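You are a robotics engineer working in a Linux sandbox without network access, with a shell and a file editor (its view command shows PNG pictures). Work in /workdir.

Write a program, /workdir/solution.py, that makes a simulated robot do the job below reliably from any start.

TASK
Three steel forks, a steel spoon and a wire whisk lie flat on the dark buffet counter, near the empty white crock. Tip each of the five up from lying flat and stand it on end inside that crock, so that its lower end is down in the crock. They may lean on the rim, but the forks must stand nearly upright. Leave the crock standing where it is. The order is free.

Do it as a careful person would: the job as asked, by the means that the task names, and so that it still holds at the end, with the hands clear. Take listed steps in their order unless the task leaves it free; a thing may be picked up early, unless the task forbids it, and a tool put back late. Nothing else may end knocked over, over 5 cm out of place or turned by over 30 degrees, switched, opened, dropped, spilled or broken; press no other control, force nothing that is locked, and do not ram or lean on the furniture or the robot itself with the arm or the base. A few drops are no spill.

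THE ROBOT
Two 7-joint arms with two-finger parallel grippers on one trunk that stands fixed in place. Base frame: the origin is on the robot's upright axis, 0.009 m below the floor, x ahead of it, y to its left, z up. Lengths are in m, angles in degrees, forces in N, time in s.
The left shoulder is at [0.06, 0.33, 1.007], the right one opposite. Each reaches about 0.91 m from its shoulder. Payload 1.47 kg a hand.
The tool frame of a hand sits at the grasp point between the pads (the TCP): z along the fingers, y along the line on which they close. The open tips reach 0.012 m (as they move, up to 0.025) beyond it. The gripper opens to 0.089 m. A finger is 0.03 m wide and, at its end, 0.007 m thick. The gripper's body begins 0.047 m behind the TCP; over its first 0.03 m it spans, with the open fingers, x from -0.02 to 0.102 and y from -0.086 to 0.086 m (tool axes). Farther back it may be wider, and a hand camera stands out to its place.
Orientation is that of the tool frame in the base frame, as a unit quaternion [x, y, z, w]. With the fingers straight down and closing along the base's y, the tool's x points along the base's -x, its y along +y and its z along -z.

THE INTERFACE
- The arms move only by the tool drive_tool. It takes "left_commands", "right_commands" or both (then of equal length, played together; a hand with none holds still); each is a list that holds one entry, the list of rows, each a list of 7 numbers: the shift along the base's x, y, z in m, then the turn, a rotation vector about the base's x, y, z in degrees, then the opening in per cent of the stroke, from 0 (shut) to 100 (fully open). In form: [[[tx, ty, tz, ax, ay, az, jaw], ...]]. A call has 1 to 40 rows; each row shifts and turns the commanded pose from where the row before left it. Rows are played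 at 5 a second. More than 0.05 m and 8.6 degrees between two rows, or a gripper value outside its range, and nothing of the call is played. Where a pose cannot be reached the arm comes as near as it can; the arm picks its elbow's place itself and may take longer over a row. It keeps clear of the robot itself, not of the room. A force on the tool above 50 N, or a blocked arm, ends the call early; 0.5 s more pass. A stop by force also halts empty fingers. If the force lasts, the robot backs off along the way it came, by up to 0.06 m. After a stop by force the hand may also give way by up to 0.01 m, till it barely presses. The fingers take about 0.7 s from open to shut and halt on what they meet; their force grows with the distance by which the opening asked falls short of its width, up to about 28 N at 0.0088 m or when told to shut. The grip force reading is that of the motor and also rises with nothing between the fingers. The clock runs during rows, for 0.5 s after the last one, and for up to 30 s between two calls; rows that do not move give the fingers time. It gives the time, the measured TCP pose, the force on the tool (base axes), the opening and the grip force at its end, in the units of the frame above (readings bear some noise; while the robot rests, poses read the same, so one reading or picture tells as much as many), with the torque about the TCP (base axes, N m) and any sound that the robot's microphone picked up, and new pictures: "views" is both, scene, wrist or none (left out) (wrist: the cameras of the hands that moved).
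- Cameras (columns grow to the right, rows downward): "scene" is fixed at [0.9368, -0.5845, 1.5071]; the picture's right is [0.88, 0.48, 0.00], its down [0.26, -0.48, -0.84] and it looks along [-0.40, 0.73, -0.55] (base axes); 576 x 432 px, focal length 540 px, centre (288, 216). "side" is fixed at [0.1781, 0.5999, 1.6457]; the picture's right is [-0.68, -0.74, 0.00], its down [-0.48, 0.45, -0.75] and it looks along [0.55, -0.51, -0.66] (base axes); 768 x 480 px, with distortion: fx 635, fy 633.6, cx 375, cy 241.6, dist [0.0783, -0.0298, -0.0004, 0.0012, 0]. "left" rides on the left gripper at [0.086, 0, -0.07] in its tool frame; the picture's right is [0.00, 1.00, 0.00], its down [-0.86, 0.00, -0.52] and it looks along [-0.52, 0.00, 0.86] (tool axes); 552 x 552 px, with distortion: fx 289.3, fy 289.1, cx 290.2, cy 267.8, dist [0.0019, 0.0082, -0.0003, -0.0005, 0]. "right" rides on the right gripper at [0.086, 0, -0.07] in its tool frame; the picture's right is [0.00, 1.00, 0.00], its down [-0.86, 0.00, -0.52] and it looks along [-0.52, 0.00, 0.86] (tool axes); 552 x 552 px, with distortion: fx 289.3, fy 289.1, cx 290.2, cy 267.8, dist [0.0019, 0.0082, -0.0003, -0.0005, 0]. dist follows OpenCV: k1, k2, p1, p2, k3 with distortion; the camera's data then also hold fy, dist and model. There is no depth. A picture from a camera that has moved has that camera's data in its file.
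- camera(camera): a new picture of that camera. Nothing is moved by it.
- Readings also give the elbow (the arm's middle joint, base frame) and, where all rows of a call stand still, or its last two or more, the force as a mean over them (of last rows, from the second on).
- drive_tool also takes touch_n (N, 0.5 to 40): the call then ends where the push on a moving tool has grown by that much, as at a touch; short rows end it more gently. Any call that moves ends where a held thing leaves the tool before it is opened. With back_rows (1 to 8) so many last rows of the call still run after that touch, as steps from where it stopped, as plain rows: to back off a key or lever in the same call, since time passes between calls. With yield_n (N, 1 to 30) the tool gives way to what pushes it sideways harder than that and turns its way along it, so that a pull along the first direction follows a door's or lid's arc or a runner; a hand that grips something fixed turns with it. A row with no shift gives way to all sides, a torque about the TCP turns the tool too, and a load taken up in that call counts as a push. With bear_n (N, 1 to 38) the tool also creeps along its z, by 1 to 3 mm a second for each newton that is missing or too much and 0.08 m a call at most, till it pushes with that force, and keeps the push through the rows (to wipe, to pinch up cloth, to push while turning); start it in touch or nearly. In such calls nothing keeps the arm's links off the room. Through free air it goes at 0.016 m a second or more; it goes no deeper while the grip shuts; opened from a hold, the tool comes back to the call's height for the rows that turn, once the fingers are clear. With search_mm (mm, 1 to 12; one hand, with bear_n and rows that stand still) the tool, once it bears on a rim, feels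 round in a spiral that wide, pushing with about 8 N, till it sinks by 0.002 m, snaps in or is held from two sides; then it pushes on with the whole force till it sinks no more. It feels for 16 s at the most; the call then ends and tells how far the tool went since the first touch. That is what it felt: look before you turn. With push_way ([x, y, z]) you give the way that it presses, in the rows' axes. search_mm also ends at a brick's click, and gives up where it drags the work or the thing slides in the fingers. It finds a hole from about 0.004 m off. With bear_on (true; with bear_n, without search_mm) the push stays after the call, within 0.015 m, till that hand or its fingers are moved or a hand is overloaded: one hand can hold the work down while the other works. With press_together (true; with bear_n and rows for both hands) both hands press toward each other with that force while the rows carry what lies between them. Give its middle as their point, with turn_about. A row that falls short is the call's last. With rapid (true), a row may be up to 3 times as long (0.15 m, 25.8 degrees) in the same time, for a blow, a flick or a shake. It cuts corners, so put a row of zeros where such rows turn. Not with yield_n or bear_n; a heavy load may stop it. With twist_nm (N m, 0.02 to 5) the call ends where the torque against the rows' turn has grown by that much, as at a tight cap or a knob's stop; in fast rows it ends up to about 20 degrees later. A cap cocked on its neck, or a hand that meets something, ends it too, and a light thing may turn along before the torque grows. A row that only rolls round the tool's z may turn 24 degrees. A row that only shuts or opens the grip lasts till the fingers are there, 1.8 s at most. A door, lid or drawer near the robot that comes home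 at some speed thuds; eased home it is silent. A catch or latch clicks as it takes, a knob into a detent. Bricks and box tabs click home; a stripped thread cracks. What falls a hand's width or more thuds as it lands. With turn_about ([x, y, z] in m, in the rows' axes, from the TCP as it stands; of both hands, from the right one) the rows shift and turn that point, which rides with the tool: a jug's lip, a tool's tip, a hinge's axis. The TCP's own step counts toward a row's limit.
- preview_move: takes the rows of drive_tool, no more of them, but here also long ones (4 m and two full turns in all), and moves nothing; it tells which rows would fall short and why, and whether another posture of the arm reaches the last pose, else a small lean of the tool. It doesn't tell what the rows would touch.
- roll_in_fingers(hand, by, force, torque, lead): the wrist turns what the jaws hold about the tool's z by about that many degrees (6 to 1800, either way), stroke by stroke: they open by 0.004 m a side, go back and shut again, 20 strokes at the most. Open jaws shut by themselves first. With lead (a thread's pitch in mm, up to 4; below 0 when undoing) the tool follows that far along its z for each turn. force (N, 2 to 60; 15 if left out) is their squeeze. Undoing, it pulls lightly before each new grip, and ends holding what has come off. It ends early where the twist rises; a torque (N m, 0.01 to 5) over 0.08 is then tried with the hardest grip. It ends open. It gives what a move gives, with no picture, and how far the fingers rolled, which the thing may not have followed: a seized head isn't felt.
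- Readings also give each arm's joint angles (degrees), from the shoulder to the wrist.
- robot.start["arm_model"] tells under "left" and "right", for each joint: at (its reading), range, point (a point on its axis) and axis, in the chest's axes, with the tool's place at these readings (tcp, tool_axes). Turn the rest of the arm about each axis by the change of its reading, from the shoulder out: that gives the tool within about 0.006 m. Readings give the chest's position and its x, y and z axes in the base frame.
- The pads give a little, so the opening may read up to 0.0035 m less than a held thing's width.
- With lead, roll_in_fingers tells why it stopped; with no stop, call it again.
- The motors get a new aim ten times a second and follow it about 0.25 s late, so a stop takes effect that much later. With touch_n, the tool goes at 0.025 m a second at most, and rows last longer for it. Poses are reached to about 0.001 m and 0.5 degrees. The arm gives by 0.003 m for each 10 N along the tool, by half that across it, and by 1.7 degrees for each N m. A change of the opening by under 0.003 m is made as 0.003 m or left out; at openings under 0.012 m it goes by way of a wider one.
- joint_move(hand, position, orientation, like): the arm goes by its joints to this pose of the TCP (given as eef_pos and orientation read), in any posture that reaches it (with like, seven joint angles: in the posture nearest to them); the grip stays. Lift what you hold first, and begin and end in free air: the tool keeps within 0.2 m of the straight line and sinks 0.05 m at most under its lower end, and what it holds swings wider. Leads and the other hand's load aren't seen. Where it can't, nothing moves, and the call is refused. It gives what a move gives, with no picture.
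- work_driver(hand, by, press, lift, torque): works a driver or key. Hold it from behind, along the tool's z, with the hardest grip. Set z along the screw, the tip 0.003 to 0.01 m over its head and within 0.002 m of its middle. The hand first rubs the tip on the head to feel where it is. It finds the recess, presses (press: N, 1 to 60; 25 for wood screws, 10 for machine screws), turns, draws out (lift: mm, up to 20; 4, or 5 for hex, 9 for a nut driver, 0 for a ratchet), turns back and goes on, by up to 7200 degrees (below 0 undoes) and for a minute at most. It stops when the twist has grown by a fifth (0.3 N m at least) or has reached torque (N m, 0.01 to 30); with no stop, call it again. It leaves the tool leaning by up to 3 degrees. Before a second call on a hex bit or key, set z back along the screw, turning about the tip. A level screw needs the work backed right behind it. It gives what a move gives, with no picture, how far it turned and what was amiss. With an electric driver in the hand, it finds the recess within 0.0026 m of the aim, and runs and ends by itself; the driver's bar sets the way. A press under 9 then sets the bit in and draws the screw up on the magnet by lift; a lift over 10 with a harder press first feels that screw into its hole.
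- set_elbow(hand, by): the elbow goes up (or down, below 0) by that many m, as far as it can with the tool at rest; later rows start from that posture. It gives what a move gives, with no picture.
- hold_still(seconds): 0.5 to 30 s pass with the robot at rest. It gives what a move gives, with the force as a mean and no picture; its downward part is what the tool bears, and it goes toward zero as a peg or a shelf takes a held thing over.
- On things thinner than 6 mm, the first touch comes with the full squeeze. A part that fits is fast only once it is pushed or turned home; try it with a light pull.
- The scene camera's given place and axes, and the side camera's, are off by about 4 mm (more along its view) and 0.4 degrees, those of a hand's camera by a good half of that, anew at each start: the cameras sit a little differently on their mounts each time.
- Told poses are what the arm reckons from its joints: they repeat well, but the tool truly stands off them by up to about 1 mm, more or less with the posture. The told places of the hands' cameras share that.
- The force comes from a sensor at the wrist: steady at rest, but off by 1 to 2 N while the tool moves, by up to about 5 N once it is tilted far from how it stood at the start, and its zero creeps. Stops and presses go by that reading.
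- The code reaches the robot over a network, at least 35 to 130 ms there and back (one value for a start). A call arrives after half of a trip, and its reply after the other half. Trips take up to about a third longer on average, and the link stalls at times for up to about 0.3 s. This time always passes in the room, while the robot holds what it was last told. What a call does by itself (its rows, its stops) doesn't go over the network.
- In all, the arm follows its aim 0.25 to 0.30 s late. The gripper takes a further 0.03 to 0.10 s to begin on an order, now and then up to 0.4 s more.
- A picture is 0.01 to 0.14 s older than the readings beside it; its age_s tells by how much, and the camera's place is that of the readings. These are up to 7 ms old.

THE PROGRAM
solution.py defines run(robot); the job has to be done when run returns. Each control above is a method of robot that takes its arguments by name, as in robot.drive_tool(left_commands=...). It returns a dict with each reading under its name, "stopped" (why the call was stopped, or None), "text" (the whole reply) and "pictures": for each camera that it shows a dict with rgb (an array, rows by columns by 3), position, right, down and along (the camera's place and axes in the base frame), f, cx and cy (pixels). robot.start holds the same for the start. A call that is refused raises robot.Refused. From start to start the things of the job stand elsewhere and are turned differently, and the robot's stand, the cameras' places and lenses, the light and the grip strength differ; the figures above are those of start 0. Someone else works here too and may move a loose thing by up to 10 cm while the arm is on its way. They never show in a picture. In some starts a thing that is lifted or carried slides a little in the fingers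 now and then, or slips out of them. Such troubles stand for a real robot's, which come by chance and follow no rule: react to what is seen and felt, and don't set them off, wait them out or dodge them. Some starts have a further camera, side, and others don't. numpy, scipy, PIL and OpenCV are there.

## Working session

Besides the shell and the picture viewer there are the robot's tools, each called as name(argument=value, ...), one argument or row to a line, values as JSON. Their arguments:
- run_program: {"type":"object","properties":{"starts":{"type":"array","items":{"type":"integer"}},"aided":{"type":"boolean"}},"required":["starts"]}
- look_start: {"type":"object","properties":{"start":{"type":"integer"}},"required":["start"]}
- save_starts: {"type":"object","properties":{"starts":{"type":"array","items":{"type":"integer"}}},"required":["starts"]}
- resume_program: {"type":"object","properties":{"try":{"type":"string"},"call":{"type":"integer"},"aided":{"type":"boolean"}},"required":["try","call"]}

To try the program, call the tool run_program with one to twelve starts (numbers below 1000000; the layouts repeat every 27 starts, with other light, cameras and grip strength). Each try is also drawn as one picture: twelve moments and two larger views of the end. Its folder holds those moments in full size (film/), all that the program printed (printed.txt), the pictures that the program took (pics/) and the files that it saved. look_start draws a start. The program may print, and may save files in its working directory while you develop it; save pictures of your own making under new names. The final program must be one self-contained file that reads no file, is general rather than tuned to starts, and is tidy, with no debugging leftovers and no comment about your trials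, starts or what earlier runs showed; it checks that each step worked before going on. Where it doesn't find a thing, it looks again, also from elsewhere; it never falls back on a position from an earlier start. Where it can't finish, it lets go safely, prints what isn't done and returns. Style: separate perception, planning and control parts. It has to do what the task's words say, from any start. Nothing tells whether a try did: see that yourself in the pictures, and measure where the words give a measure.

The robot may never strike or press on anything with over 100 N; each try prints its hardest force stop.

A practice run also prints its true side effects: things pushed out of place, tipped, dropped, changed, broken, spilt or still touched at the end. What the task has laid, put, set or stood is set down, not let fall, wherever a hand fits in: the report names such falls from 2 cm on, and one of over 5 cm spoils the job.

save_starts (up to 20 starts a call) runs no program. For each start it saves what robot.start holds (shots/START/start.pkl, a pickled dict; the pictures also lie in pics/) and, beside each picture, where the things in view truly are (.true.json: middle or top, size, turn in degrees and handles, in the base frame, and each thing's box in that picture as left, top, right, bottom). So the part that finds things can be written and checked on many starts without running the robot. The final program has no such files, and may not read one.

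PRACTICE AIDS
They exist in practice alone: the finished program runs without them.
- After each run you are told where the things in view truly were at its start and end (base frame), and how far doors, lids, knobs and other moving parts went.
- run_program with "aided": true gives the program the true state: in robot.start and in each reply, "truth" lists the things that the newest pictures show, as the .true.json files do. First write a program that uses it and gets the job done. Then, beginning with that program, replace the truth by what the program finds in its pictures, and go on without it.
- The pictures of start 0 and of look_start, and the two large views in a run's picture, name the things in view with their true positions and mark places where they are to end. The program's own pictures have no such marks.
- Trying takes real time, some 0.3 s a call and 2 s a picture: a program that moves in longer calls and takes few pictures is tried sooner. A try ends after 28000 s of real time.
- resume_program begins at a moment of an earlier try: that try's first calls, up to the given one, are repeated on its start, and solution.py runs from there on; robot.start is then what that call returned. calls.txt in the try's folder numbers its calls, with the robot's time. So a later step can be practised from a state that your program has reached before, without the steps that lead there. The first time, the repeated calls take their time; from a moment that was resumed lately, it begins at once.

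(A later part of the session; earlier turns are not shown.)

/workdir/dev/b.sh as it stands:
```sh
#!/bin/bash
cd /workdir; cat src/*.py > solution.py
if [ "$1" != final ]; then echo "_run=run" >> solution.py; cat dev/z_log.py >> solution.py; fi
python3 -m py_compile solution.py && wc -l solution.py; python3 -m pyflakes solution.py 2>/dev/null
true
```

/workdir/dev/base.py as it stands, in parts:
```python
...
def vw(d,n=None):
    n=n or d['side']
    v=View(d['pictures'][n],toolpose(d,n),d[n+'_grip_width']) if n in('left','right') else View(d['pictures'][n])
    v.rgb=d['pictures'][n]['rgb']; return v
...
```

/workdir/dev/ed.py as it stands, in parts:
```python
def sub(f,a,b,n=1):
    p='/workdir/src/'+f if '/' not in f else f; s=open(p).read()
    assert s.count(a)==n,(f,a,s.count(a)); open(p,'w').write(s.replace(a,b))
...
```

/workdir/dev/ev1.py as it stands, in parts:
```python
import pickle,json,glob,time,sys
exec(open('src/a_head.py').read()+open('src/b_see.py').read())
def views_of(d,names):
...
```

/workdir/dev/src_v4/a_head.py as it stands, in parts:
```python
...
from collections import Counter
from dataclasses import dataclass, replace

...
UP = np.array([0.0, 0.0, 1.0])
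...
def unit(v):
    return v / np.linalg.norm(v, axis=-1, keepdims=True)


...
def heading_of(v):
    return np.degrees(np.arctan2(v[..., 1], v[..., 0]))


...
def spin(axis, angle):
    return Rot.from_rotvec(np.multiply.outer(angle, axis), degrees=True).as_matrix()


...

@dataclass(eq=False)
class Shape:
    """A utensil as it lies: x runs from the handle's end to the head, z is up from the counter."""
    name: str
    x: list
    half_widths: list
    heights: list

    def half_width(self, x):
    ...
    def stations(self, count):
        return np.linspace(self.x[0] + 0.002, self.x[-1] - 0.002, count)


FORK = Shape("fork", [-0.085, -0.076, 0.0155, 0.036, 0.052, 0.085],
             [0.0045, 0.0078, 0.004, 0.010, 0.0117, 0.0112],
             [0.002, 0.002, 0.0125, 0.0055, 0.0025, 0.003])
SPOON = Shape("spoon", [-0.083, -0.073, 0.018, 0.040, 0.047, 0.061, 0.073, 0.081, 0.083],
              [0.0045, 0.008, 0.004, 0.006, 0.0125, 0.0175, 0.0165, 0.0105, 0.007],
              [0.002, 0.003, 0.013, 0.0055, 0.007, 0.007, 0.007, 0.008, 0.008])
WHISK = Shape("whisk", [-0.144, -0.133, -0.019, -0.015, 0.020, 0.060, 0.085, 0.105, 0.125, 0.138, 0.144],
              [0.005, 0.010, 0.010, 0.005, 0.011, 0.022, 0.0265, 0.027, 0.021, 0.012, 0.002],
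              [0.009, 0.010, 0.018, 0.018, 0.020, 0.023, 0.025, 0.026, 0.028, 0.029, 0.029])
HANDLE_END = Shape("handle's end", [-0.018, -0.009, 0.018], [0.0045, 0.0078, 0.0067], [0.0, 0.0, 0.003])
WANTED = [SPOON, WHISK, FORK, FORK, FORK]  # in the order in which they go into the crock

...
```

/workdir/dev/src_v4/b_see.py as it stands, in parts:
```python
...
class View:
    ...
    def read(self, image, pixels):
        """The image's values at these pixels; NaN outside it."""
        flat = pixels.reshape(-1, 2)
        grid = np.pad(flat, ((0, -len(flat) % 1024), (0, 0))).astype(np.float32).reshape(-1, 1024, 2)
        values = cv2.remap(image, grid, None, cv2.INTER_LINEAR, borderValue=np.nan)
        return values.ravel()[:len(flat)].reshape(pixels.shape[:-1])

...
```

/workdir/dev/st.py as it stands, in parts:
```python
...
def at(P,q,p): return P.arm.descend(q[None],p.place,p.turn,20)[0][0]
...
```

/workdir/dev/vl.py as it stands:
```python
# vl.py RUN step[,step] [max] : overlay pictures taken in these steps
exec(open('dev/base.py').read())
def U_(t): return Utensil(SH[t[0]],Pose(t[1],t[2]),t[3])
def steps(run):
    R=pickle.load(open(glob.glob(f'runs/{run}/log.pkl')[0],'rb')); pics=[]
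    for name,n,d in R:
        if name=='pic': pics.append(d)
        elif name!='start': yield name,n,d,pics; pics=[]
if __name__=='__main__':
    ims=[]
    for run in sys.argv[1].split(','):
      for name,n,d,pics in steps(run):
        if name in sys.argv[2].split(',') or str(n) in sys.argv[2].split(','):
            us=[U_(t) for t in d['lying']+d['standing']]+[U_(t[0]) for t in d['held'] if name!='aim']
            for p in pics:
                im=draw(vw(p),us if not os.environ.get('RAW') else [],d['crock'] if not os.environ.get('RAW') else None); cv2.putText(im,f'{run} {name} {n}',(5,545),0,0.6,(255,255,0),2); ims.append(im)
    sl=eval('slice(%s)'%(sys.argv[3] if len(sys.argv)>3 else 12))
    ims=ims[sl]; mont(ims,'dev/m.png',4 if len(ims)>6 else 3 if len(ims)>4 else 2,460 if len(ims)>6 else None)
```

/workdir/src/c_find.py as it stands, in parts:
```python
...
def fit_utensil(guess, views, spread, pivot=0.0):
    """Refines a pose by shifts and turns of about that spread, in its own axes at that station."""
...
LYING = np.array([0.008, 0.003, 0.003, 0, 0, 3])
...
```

View /workdir/runs/029_start1007/film.png

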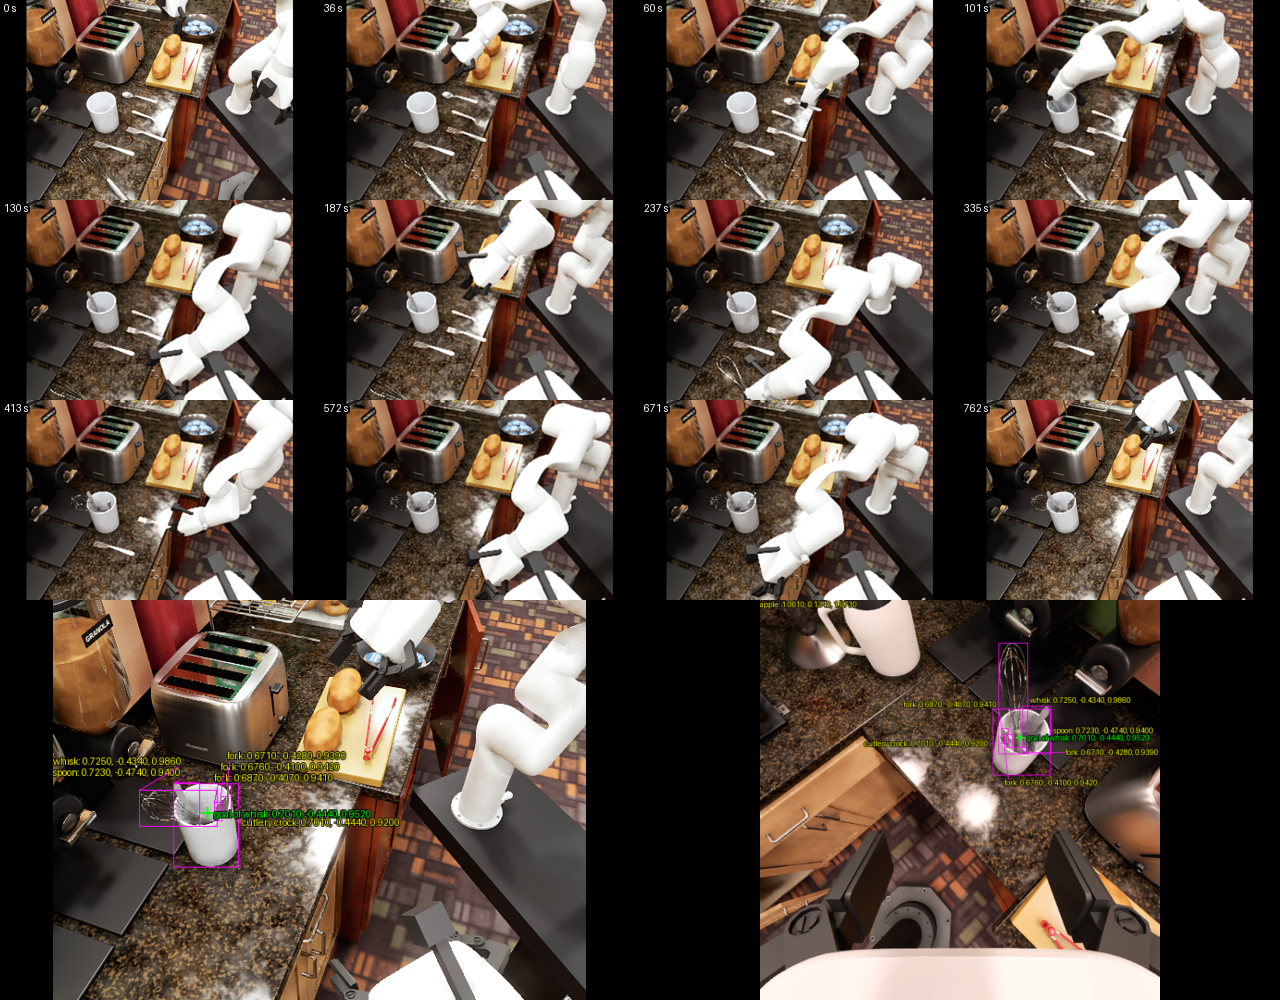

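```bash
cd /workdir; export OMP_NUM_THREADS=1 OPENBLAS_NUM_THREADS=1; dev/b.sh; cat dev/base.py | head -30; cat dev/st.py; cat > dev/t7.py <<'EOF'
exec(open('dev/vl.py').read().split("if __name__")[0])
for run in sorted(glob.glob('runs/02[5-9]*')):
    run=run[5:]
    try: L=[(n,d) for name,n,d,p in steps(run) if name=='confirm']
    except Exception: continue
    if not L: continue
    d=L[-1][1]
    for t in d['standing']:
        u=U_(t)
        if u.shape is WHISK:
            a,b=((u.at(x)-d['crock'])@spin(UP,d['outward']) for x in(-0.144,0.144))
            print(run,'foot',np.round(a*1e3),'toward %.0f lean %.0f'%(heading_of(b-a),np.degrees(np.arccos(unit(b-a)[2]))),[ (x['held'][0][1]) for name,n,x,p in steps(run) if name=='inspect' and x['held'][0][0][0]=='whisk'][-1:])
EOF
python dev/t7.py
```

```text
1425 solution.py
import pickle,json,glob,time,sys,os
sys.path.insert(0,'/workdir/dev')
from mont import mont
exec(''.join(open(f).read() for f in sorted(glob.glob('/workdir/src/*.py'))))
SH={'fork':FORK,'spoon':SPOON,'whisk':WHISK}
def toolpose(d,n): return Pose(np.array(d[n+'_eef_pos']),Rot.from_quat(d[n+'_orientation']).as_matrix())
def vw(d,n=None):
    n=n or d['side']
    v=View(d['pictures'][n],toolpose(d,n),d[n+'_grip_width']) if n in('left','right') else View(d['pictures'][n])
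    v.rgb=d['pictures'][n]['rgb']; return v
def truths(T):
    c=[t for t in T if t['name']=='cutlery crock']; C=np.array([*c[0]['centre'][:2],c[0]['foot_top_z'][0]]) if c else None
    U=[]
    for t in T:
        if t['name'] in SH:
            p=np.array([*t['centre'][:2],t['foot_top_z'][0] if C is None else C[2]])
            if t['name']=='whisk': p[:2]=(np.array(t['handles'][0])+0.079*level(t['yaw']))[:2]
            U.append(Utensil(SH[t['name']],Pose(p,spin(UP,t['yaw']))))
    return C,U
def err(u,U):
    c=[t for t in U if t.shape is u.shape]
    if not c: return 'none'
    t=min(c,key=lambda t:np.linalg.norm(t.pose.place-u.pose.place)); d=t.pose.inverse()@u.pose
    return f"{u.shape.name[0]} {u.score:.2f} {np.round(d.place*1000).astype(int)} {heading_of(d.turn[:,0]):.0f}"
def draw(v,us=(),crock=None,scale=1):
    im=v.rgb.copy(); im[v.clear==0]=im[v.clear==0]//2+np.array([0,0,70],np.uint8); im=cv2.resize(im,None,fx=scale,fy=scale,interpolation=cv2.INTER_CUBIC)
    def dots(P,col):
        for p in (v.project(P)+0.5)*scale-0.5: cv2.circle(im,tuple(np.round(p*4).astype(int).tolist()),5,col,-1,shift=2)
    for u in us:
        if u.shape is WHISK:
# stress test of the planner with disturbed layouts, routes included
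exec(open('dev/pl.py').read().split("if __name__")[0])
def way(P,q,poses,balls,like=None):
    poses=[p for p in poses if P.roomy(carried(balls,p))] or poses[:1]
    for p in poses:
        g=P.posture_for([p],*((q,) if like is None else (like,SAME_POSTURE)))
        w=None if g is None else next(P.routes(q,g,balls),None)
        if w is not None: P.q3=max(P.q3,np.abs(w[:,2]).max()); return g
    raise KeyError
def at(P,q,p): return P.arm.descend(q[None],p.place,p.turn,20)[0][0]
def sim2(P):
    sc=P.scene; q=P.arm.postures(sc.counter.place+0.22*UP,tool_turn(P.outward,45))[0]; out=[]; fails=0
    for step in range(20):
        if not sc.lying or fails>2: break
        t=time.time(); P.variety=2*fails; s=P.next_step(q); P.q3=0
        if not s: out.append('NONE:'+''.join(u.shape.name[0] for u in sc.lying)); fails+=1; continue
        u,g,laid=s; what='aim'
        try:
            q=way(P,q,[g.tool.moved(HOVER*UP)],hand_balls(0.088),g.posture); sc.lying.remove(u)
            q1=at(P,q,g.tool.moved((0.004 if g.by_wires else 0.03)*UP))
            if laid:
                what='lay'; q=way(P,q1,[laid.tool.moved(0.03*UP)],laid.balls(),laid.posture); q=at(P,q,laid.tool.moved(HOVER*UP))
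                u.pose=laid.tool@laid.held.pose; sc.lying.append(u); out.append(u.shape.name[0])
            else:
                I=P.insertion(g,q1); what='tip'
                q1=way(P,q1,P.tipping_poses(g,heading_of(I.way_in[0].turn[:,2])),g.balls(),I.posture); what='over'
                q1=way(P,q1,I.way_in[:1],g.balls(),I.posture); sc.standing.append(I.standing); q=at(P,q1,I.way_out[-1]); what='peer'
                for l in(0.07,-0.07): q=way(P,q,P.peering_poses(l),hand_balls(0.088))
                out.append(f'C{np.degrees(np.arcsin(g.tool.turn[2,1])):.0f}' if g.by_wires else u.shape.name[0].upper())
                if P.dbg[-1] or (u.shape is WHISK and not 40<P.dbg[0]<50): out[-1]+=str(P.dbg)
            fails=0
        except KeyError:
            out.append('NOWAY:'+u.shape.name[0]+what); fails+=1
            if u not in sc.lying and what!='peer': sc.lying.append(u)
        if P.q3>0.8: out[-1]+=f'<q3 {np.degrees(P.q3):.0f}>'
        if time.time()-t>12: out[-1]+=f'({time.time()-t:.0f}s)'
    return out
def disturbed(s):
    P=load(s%27); R=np.random.default_rng(s); sc=P.scene; txt=''
    if s>=27:
      for u in [sc.lying[1],sc.lying[R.choice([0,2,3,4])]]:
        old=u.pose
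        for _ in range(100):
            u.pose=Pose(old.place+R.uniform(0.04,0.1)*level(R.uniform(0,360)),spin(UP,R.uniform(-180,180) if s%2 else R.uniform(-15,15))@old.turn)
            b=utensil_balls(u)
            if sc.counter.inverse()(u.pose.place)[0]>0.035 and P.around(u).gap(b,False)>0.012 and sc.room(b)>0 and ((b[:,:3]-sc.crock)@sc.counter.turn)[:,0].max()<0.07: break
        else: u.pose=old
        txt+=f"{u.shape.name[0]}{np.round(100*sc.counter.inverse()(u.pose.place)[:2]).astype(int)}{wrap(heading_of(u.pose.turn[:,0])-P.outward):.0f} "
    return P,txt
if __name__=='__main__':
    for s in map(int,sys.argv[1:]):
        P,txt=disturbed(s); print(s,txt,*sim2(P),flush=True)
025_start111 foot [10. 10.  1.] toward 41 lean 11 [0.04]
025_start119 foot [10.  8.  6.] toward 60 lean 10 [0.04]
025_start120 foot [13.  8.  2.] toward 64 lean 11 [0.04]
025_start121 foot [13.  8.  1.] toward 58 lean 11 [0.04]
025_start123 foot [10.  6. -1.] toward 53 lean 12 [0.04]
025_start125 foot [4. 2. 6.] toward 44 lean 15 [-0.036]
025_start126 foot [18. 17. -2.] toward 49 lean 8 [0.04]
026_start127 foot [8. 9. 4.] toward 42 lean 11 [0.04]
026_start128 foot [ 6.  7. -3.] toward 42 lean 13 [-0.036]
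026_start129 foot [13. -3.  2.] toward 104 lean 18 [0.04]
026_start130 foot [8. 5. 4.] toward 61 lean 11 [0.04]
026_start131 foot [4. 3. 3.] toward 54 lean 15 [0.04]
026_start132 foot [13. 10.  4.] toward 52 lean 10 [0.04]
026_start133 foot [-10. -19.   5.] toward 54 lean 24 [-0.036]
027_start116 foot [12.  0.  1.] toward 66 lean 14 [0.04]
027_start134 foot [5. 3. 5.] toward 51 lean 14 [0.04]
028_start134 foot [15. -1.  6.] toward 106 lean 18 [0.04]
029_start1000 foot [4. 7. 4.] toward 52 lean 13 [-0.036]
029_start1001 foot [7. 8. 0.] toward 44 lean 12 [0.04]
029_start1002 foot [11. 12.  0.] toward 68 lean 11 [0.04]
029_start1003 foot [-5.  4.  6.] toward 37 lean 16 [0.04]
029_start1004 foot [7. 5. 3.] toward 49 lean 13 [-0.036]
029_start1005 foot [7. 7. 5.] toward 47 lean 12 [-0.036]
029_start1006 foot [5. 6. 5.] toward 45 lean 14 [0.04]
029_start1007 foot [-37. -27.   9.] toward 37 lean 32 [0.04]
029_start1008 foot [12.  6.  3.] toward 57 lean 12 [0.04]
029_start1020 foot [-28. -21.  -2.] toward 43 lean 28 [-0.036]
```

```bash
cd /workdir; for r in 029_start1007 029_start1020 026_start133 026_start129 028_start134 029_start1005 025_start111; do echo == $r; grep -v '^$' runs/$r/printed.txt | awk '/# pick w/{p=1} p&&/# inspect True/{q=1} q{print; n++} /# confirm/&&q{exit}' | grep -v joint | grep -v views | head -14 | sed 's/ q \[[^]]*\]//' | cut -c1-170; done
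```

```text
== 029_start1007
# inspect True crock [0. 0. 0] score 0.00 shift [0. 0. 0] turn [0. 0. 0] err 
      142 drive r {'touch_n': 2} t 267.0 [0.7099, -0.4362, 1.0532] F [0.0, -0.3, -0.9] w 0.0404  
      143 drive r {'touch_n': 1.5} t 270.7 [0.7102, -0.4363, 1.0405] F [0.1, -0.5, 0.5] w 0.0404  stopped in row 16 (right hand): the force on the tool changed by as much
      144 drive r {} t 271.5 [0.7101, -0.4363, 1.0409] F [0.1, -0.3, -0.6] w 0.0404  
      145 drive r {'touch_n': 1.2} t 274.6 [0.7273, -0.4232, 1.0415] F [-0.2, 0.2, -0.7] w 0.0404  
      146 drive r {} t 276.2 [0.7275, -0.4232, 1.0418] F [-0.1, -0.1, -0.1] w 0.0884  
      147 drive r {} t 279.3 [0.6327, -0.4349, 1.0936] F [0.2, -0.2, -0.3] w 0.0884  
      148 drive r {} t 280.5 [0.6327, -0.4349, 1.0937] F [0.0, -0.1, -0.2] w 0.0884  
# confirm [45, 30, 13, 75, 0, 0] dz 0 0.65, [ -8 -11 -14] s | w
== 029_start1020
# inspect True crock [0. 0. 0] score 0.00 shift [ 0.  0. -0] turn [0. 0. 0] err 
      76 drive l {'touch_n': 2} t 149.9 [0.8095, 0.1151, 0.9967] F [0.4, -0.2, -0.9] w 0.0195  
      77 drive l {'touch_n': 1.5} t 153.0 [0.8098, 0.1153, 0.9876] F [0.3, -0.2, 0.0] w 0.0195  stopped in row 13 (left hand): the force on the tool changed by as much as
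      78 drive l {} t 154.0 [0.8098, 0.1153, 0.9881] F [0.0, -0.1, -1.1] w 0.0195  
      79 drive l {'touch_n': 1.2} t 156.3 [0.8233, 0.1205, 0.9904] F [0.1, -0.3, -1.2] w 0.0195  
      80 drive l {} t 157.8 [0.8233, 0.1205, 0.9901] F [0.1, -0.4, -0.4] w 0.0267  
      81 drive l {} t 161.0 [0.7512, 0.1176, 1.0734] F [0.1, -0.3, 0.2] w 0.0267  
      82 drive l {} t 162.7 [0.7512, 0.1175, 1.0734] F [0.3, -0.3, -0.1] w 0.0885  
# confirm [48, 40, 13, 75, 0, 0] dz 4 0.69, [-12  -4 -18] s | w
== 026_start133
# inspect True crock [0. 0. 0] score 0.00 shift [-0. -0. -0] turn [0. 0. 0] err [ 1 -4 -3] t87
      75 drive l {'touch_n': 2} t 139.6 [0.7881, 0.2456, 0.9927] F [-0.4, -0.2, 0.0] w 0.0208  
      0      > wh [0.798, 0.257, 1.015] y36 t84
      76 drive l {'touch_n': 1.5} t 143.6 [0.7882, 0.2454, 0.9783] F [0.4, -0.4, 0.6] w 0.0208  stopped in row 17 (left hand): the force on the tool changed by as much as
      0      > wh [0.798, 0.257, 1.001] y36 t84
      77 drive l {} t 144.3 [0.7881, 0.2457, 0.9803] F [0.2, -0.4, -0.1] w 0.0208  
      0      > wh [0.798, 0.257, 1.002] y35 t84
      78 drive l {'touch_n': 1.2} t 146.5 [0.8008, 0.2535, 0.9796] F [0.2, -0.3, -0.3] w 0.0208  
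      0      > wh [0.813, 0.267, 1.0] y33 t77
      79 drive l {} t 147.9 [0.8009, 0.2536, 0.9796] F [0.0, 0.0, 0.1] w 0.0275  
      0      > sp [0.813, 0.216, 0.937] y141 t82; wh [0.814, 0.273, 0.99] y42 t62
      80 drive l {} t 151.0 [0.73, 0.2389, 1.069] F [0.2, 0.1, 0.4] w 0.0275  
      81 drive l {} t 152.8 [0.7298, 0.2391, 1.069] F [-0.1, 0.2, 0.6] w 0.0883  
# confirm [48, 40, 13, 75, 0, 0] dz -1 0.69, [-6 -1 -8] s[ 2 -2  0] t82 | w[ 1 -7  1] t62
== 026_start129
# inspect True crock [0. 0. 0] score 0.73 shift [ 1.  2. -6] turn [ 0. -7.  2] err [  4   7 -14] t86
      254 drive l {'touch_n': 2} t 509.1 [0.8226, 0.1291, 1.0546] F [-0.8, 0.7, -0.6] w 0.0384  
      0      > wh [0.824, 0.118, 1.028] y54 t83
      255 drive l {'touch_n': 1.5} t 513.9 [0.8224, 0.1286, 1.0364] F [-0.2, 0.7, 0.7] w 0.0384  stopped in row 21 (left hand): the force on the tool changed by as much a
      0      > wh [0.824, 0.118, 1.01] y53 t83; fo [0.775, 0.124, 0.944] y-21 t98
      256 drive l {} t 514.8 [0.8225, 0.1287, 1.0379] F [-0.5, 0.7, -0.7] w 0.0384  
      0      > fo [0.775, 0.124, 0.944] y-22 t98; wh [0.824, 0.118, 1.012] y54 t83
      257 drive l {'touch_n': 1.2} t 517.8 [0.8421, 0.1406, 1.0362] F [-0.6, 0.3, -0.8] w 0.0384  
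      0      > wh [0.841, 0.128, 1.011] y42 t77; fo [0.806, 0.153, 0.944] y-76 t97
      258 drive l {} t 519.5 [0.8421, 0.1406, 1.0364] F [-0.8, 0.5, -0.2] w 0.0865  
      0      > fo [0.805, 0.153, 0.944] y-75 t97; wh [0.83, 0.147, 1.001] y69 t82
      259 drive l {} t 523.0 [0.7609, 0.1943, 1.0853] F [-0.3, 0.4, -0.3] w 0.0865  
      0      > wh [0.824, 0.151, 1.0] y78 t84
      260 drive l {} t 524.2 [0.7611, 0.1941, 1.0853] F [-0.2, 0.4, -0.4] w 0.0865  
== 028_start134
# inspect True crock [0. 0. 0] score 0.00 shift [-0. -0. -0] turn [0. 0. 0] err [-1  9 -2] t87
      196 drive l {'touch_n': 2} t 550.7 [0.8206, 0.2144, 1.0492] F [-7.4, 0.2, -4.3] w 0.0418  
      0      > wh [0.82, 0.204, 1.014] y59 t85
      197 drive l {'touch_n': 1.5} t 554.8 [0.8216, 0.214, 1.035] F [-7.4, 0.5, -3.4] w 0.0418  stopped in row 17 (left hand): the force on the tool changed by as much as
      0      > wh [0.82, 0.203, 1.0] y55 t84
      198 drive l {} t 555.6 [0.8211, 0.2142, 1.037] F [-7.5, 0.7, -3.8] w 0.0418  
      0      > wh [0.82, 0.203, 1.002] y55 t84
      199 drive l {'touch_n': 1.2} t 558.7 [0.8333, 0.2321, 1.0335] F [-7.3, 0.7, -4.3] w 0.0418  
      0      > wh [0.83, 0.218, 1.0] y57 t79; fo [0.801, 0.233, 0.938] y-79 t100
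      200 drive l {} t 560.4 [0.8335, 0.2322, 1.033] F [-7.1, 0.5, -3.7] w 0.0887  
      0      > fo [0.8, 0.233, 0.938] y-72 t101; wh [0.814, 0.234, 0.994] y86 t84
      201 drive l {} t 563.4 [0.7548, 0.2839, 1.066] F [-7.3, 0.7, -3.6] w 0.0887  
      202 drive l {} t 564.7 [0.755, 0.2839, 1.0659] F [-7.2, 0.4, -3.6] w 0.0887  
# confirm [65, -40, 13, 75, 0, 0] dz -1 0.62, [-15   5  -2] s[ 1  0 -2] t82 | f[-3 -3 -1] t101 | f[ 2 -3 -1] t99 | f[ 0  2 -1] t99 | w[ 9 -9  2] t84
== 029_start1005
# inspect True crock [0. 0. 0] score 0.00 shift [-0.  0.  0] turn [0. 0. 0] err 
      77 drive l {'touch_n': 2} t 154.1 [0.812, 0.1354, 0.9885] F [0.0, -0.4, -0.9] w 0.0198  
      78 drive l {'touch_n': 1.5} t 158.2 [0.8123, 0.1358, 0.9751] F [-0.1, -0.2, -0.1] w 0.0198  stopped in row 18 (left hand): the force on the tool changed by as much 
      79 drive l {} t 159.1 [0.8123, 0.1359, 0.9761] F [-0.1, -0.1, -1.0] w 0.0198  
      80 drive l {'touch_n': 1.2} t 161.4 [0.8246, 0.1414, 0.9778] F [-0.1, -0.1, -1.0] w 0.0198  
      81 drive l {} t 162.9 [0.8246, 0.1413, 0.9776] F [-0.1, -0.1, -0.3] w 0.0272  
      82 drive l {} t 165.9 [0.7536, 0.1363, 1.0644] F [-0.1, -0.4, -0.5] w 0.0272  
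      83 drive l {} t 167.6 [0.7534, 0.1358, 1.0649] F [0.0, -0.2, -0.2] w 0.089  
# confirm [48, 40, 13, 75, 0, 0] dz 0 0.63, [-4 -2  1] s | w
== 025_start111
# inspect True crock [0. 0. 0] score 0.71 shift [-3.  1.  1] turn [-0. -3.  2] err [-3  2 -7] t85
      80 drive l {'touch_n': 2} t 153.2 [0.7945, 0.1412, 1.0525] F [-1.2, 0.8, 0.6] w 0.0422  
      0      > wh [0.795, 0.14, 1.016] y-5 t84
      81 drive l {'touch_n': 1.5} t 157.9 [0.7945, 0.1411, 1.0355] F [-1.1, 1.1, 2.0] w 0.0422  stopped in row 20 (left hand): the force on the tool changed by as much as
      0      > wh [0.795, 0.14, 0.999] y-9 t83
      82 drive l {} t 158.9 [0.7943, 0.141, 1.0371] F [-1.5, 1.2, 0.3] w 0.0422  
      0      > wh [0.794, 0.14, 1.001] y-9 t83
      83 drive l {'touch_n': 1.2} t 162.0 [0.8137, 0.1515, 1.0348] F [-1.0, 1.2, 0.2] w 0.0422  
      0      > wh [0.81, 0.149, 0.999] y11 t79
      84 drive l {} t 163.6 [0.8136, 0.1515, 1.035] F [-1.1, 1.0, 0.9] w 0.0887  
      0      > wh [0.812, 0.15, 0.998] y12 t79
      85 drive l {} t 166.9 [0.7184, 0.1786, 1.0915] F [-1.3, 0.4, 1.2] w 0.0887  
      86 drive l {} t 168.1 [0.7189, 0.1789, 1.0916] F [-1.3, 0.7, 1.4] w 0.0887  
# confirm [45, 0, 13, 75, 0, 0] dz -3 0.67, [-1 -3 -2] s[-1  2 -2] t81 | w[ 0 -4 -6] t79
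```

```bash
cd /workdir; export OMP_NUM_THREADS=1 OPENBLAS_NUM_THREADS=1; cp -r src dev/src_v5; cat > /tmp/e.py <<'EOF'
exec(open('/workdir/dev/ed.py').read())
sub('src/a_head.py','from dataclasses import dataclass, replace','from dataclasses import dataclass, field, replace')
sub('src/a_head.py','''@dataclass(eq=False)
class Shape:
    """A utensil as it lies: x runs from the handle's end to the head, z is up from the counter."""
    name: str
    x: list
    half_widths: list
    heights: list
''','''@dataclass(frozen=True)
class Shape:
    """A utensil as it lies: x runs from the handle's end to the head, z is up from the counter.

    Shapes of one name are equal, whichever face they lie on.
    """
    name: str
    x: list = field(compare=False)
    half_widths: list = field(compare=False)
    heights: list = field(compare=False)
    turned_over: bool = field(compare=False, default=False)
''')
sub('src/a_head.py','''self.x[-1] - 0.002, count)
''','''self.x[-1] - 0.002, count)

    def other_face(self):
        """A fork or spoon turned over: its handle lies flat and its head stands up."""
        handle = np.polyval(np.polyfit(self.x[1:3], self.heights[1:3], 1), self.x)
        return replace(self, heights=0.0015 + (handle - self.heights).clip(0), turned_over=True)
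''')
sub('src/a_head.py','''WANTED = [''','''FACES = {FORK: (FORK, FORK.other_face()), SPOON: (SPOON, SPOON.other_face()), WHISK: (WHISK,)}
WANTED = [''')
EOF
cat dev/ed.py; python /tmp/e.py; cat > dev/t8.py <<'EOF'
exec(open('dev/vl.py').read().split("if __name__")[0])
print(FACES[FORK][1].heights,FACES[SPOON][1].heights)
for run in sys.argv[1:]:
    out=[]
    for name,n,d,pics in steps(run):
        side=pics[0]['side'] if pics else None
        if name=='survey':
            first=locals().get('first') if out else d['crock'][2]
            ps=[p for p in pics if p['side']==side]; vs=[vw(p) for p in (ps[:4] if len(ps)<8 else ps[-4:])]
            for v in vs: v.origin[2]+=d['crock'][2]-first
            us=[U_(t) for t in d['lying']]; out.append('\n  S%d'%n)
        elif name=='aim' and pics:
            vs=[vw(pics[-1])]; vs[0].origin[2]+=d['crock'][2]-first; h=U_(d['held'][0][0])
            us=sorted((U_(t) for t in d['lying']),key=lambda u:np.linalg.norm((u.pose.place-h.pose.place)[:2]))[:1]; out.append('|')
            if us and np.linalg.norm((us[0].pose.place-h.pose.place)[:2])>0.025: us=[]
        else: continue
        for u in us:
            if u.shape is not WHISK: out.append(u.shape.name[0]+'/'.join('%.0f'%(100*fit_utensil(replace(u,shape=f),vs,LYING).score) for f in FACES[u.shape if n<150 else FORK]))
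    print(run,*out,flush=True)
EOF
python dev/t8.py 029_start1005 029_start1000 029_start1002 029_start1003 > /tmp/a & python dev/t8.py 029_start1020 029_start1001 029_start1004 029_start1006; wait; cat /tmp/a
```

```text
def sub(f,a,b,n=1):
    p='/workdir/src/'+f if '/' not in f else f; s=open(p).read()
    assert s.count(a)==n,(f,a,s.count(a)); open(p,'w').write(s.replace(a,b))
def between(f,a,b,new):
    p='/workdir/src/'+f if '/' not in f else f; s=open(p).read(); i=s.index(a); j=s.index(b,i) if b else len(s)
    open(p,'w').write(s[:i]+new+s[j:])
[0.0015     0.0015     0.0015     0.01085246 0.01568852 0.01897541] [0.0015     0.0015     0.0015     0.01141758 0.01068681 0.01222527
 0.01354396 0.01342308 0.01364286]
029_start1020 
  S22 f86/60 s79/60 f77/67 f79/65 | s90/90 | s90/92 | | f94/91 | f88/77 | f78/75 | f84/70 | 
  S185 f83/69 | f94/76 | f83/72 
  S233 f68/91 | f74/77 
  S256 s74/63 | 
  S274 s74/61 | 
  S292 s74/63 | 
  S310 s74/63 |
029_start1001 
  S22 s83/59 f87/61 f81/65 f78/54 | s85/87 | s89/91 | | f93/92 | f90/81 | f80/81 | f81/73 | 
  S188 f87/60 | f82/82 | f85/72
029_start1004 
  S22 f84/58 f84/61 f82/59 s75/72 | s65/72 | s92/93 | | f84/86 | f89/80 | f90/89 | f79/72 | f88/88 | f81/71
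029_start1006 
  S22 f73/55 f82/64 s67/53 f70/49 | 
  S45 s87/68 f84/58 f83/58 f77/51 | s93/95 
  S67 s87/70 f84/56 f80/56 f80/55 | s95/90 | s88/90 | | f93/91 | f86/75 | f91/90 | f84/73 | f91/91 | f89/78
[0.0015     0.0015     0.0015     0.01085246 0.01568852 0.01897541] [0.0015     0.0015     0.0015     0.01141758 0.01068681 0.01222527
 0.01354396 0.01342308 0.01364286]
029_start1005 
  S23 f83/59 f76/59 s76/63 f78/58 | s88/88 | s92/93 | | f91/90 | f89/79 | f92/89 | f75/61 
  S162 f80/58 f78/53 | f72/61 | f74/76 | f83/74 
  S224 f74/52 | f82/83 | f85/78 
  S270 s56/85 
  S282 s45/79 
  S293 s46/81 
  S304 s44/80 
  S315 s45/79
029_start1000 
  S22 s79/55 f83/62 f80/61 f79/54 | s84/87 | s91/92 | | f74/72 | f77/65 | f90/76 | f86/77 | f91/88 | f78/67
029_start1002 
  S22 f79/57 f73/57 s69/54 f75/54 | s86/88 | s88/90 | | f92/92 | f89/79 | f88/89 | f75/62 | f87/86 | f84/74
029_start1003 
  S22 f66/46 f69/57 s52/41 f67/46 | f95/92 | s90/90 | s91/93 | | f90/77 | f91/90 | f86/74 | f92/90 | f85/74
```

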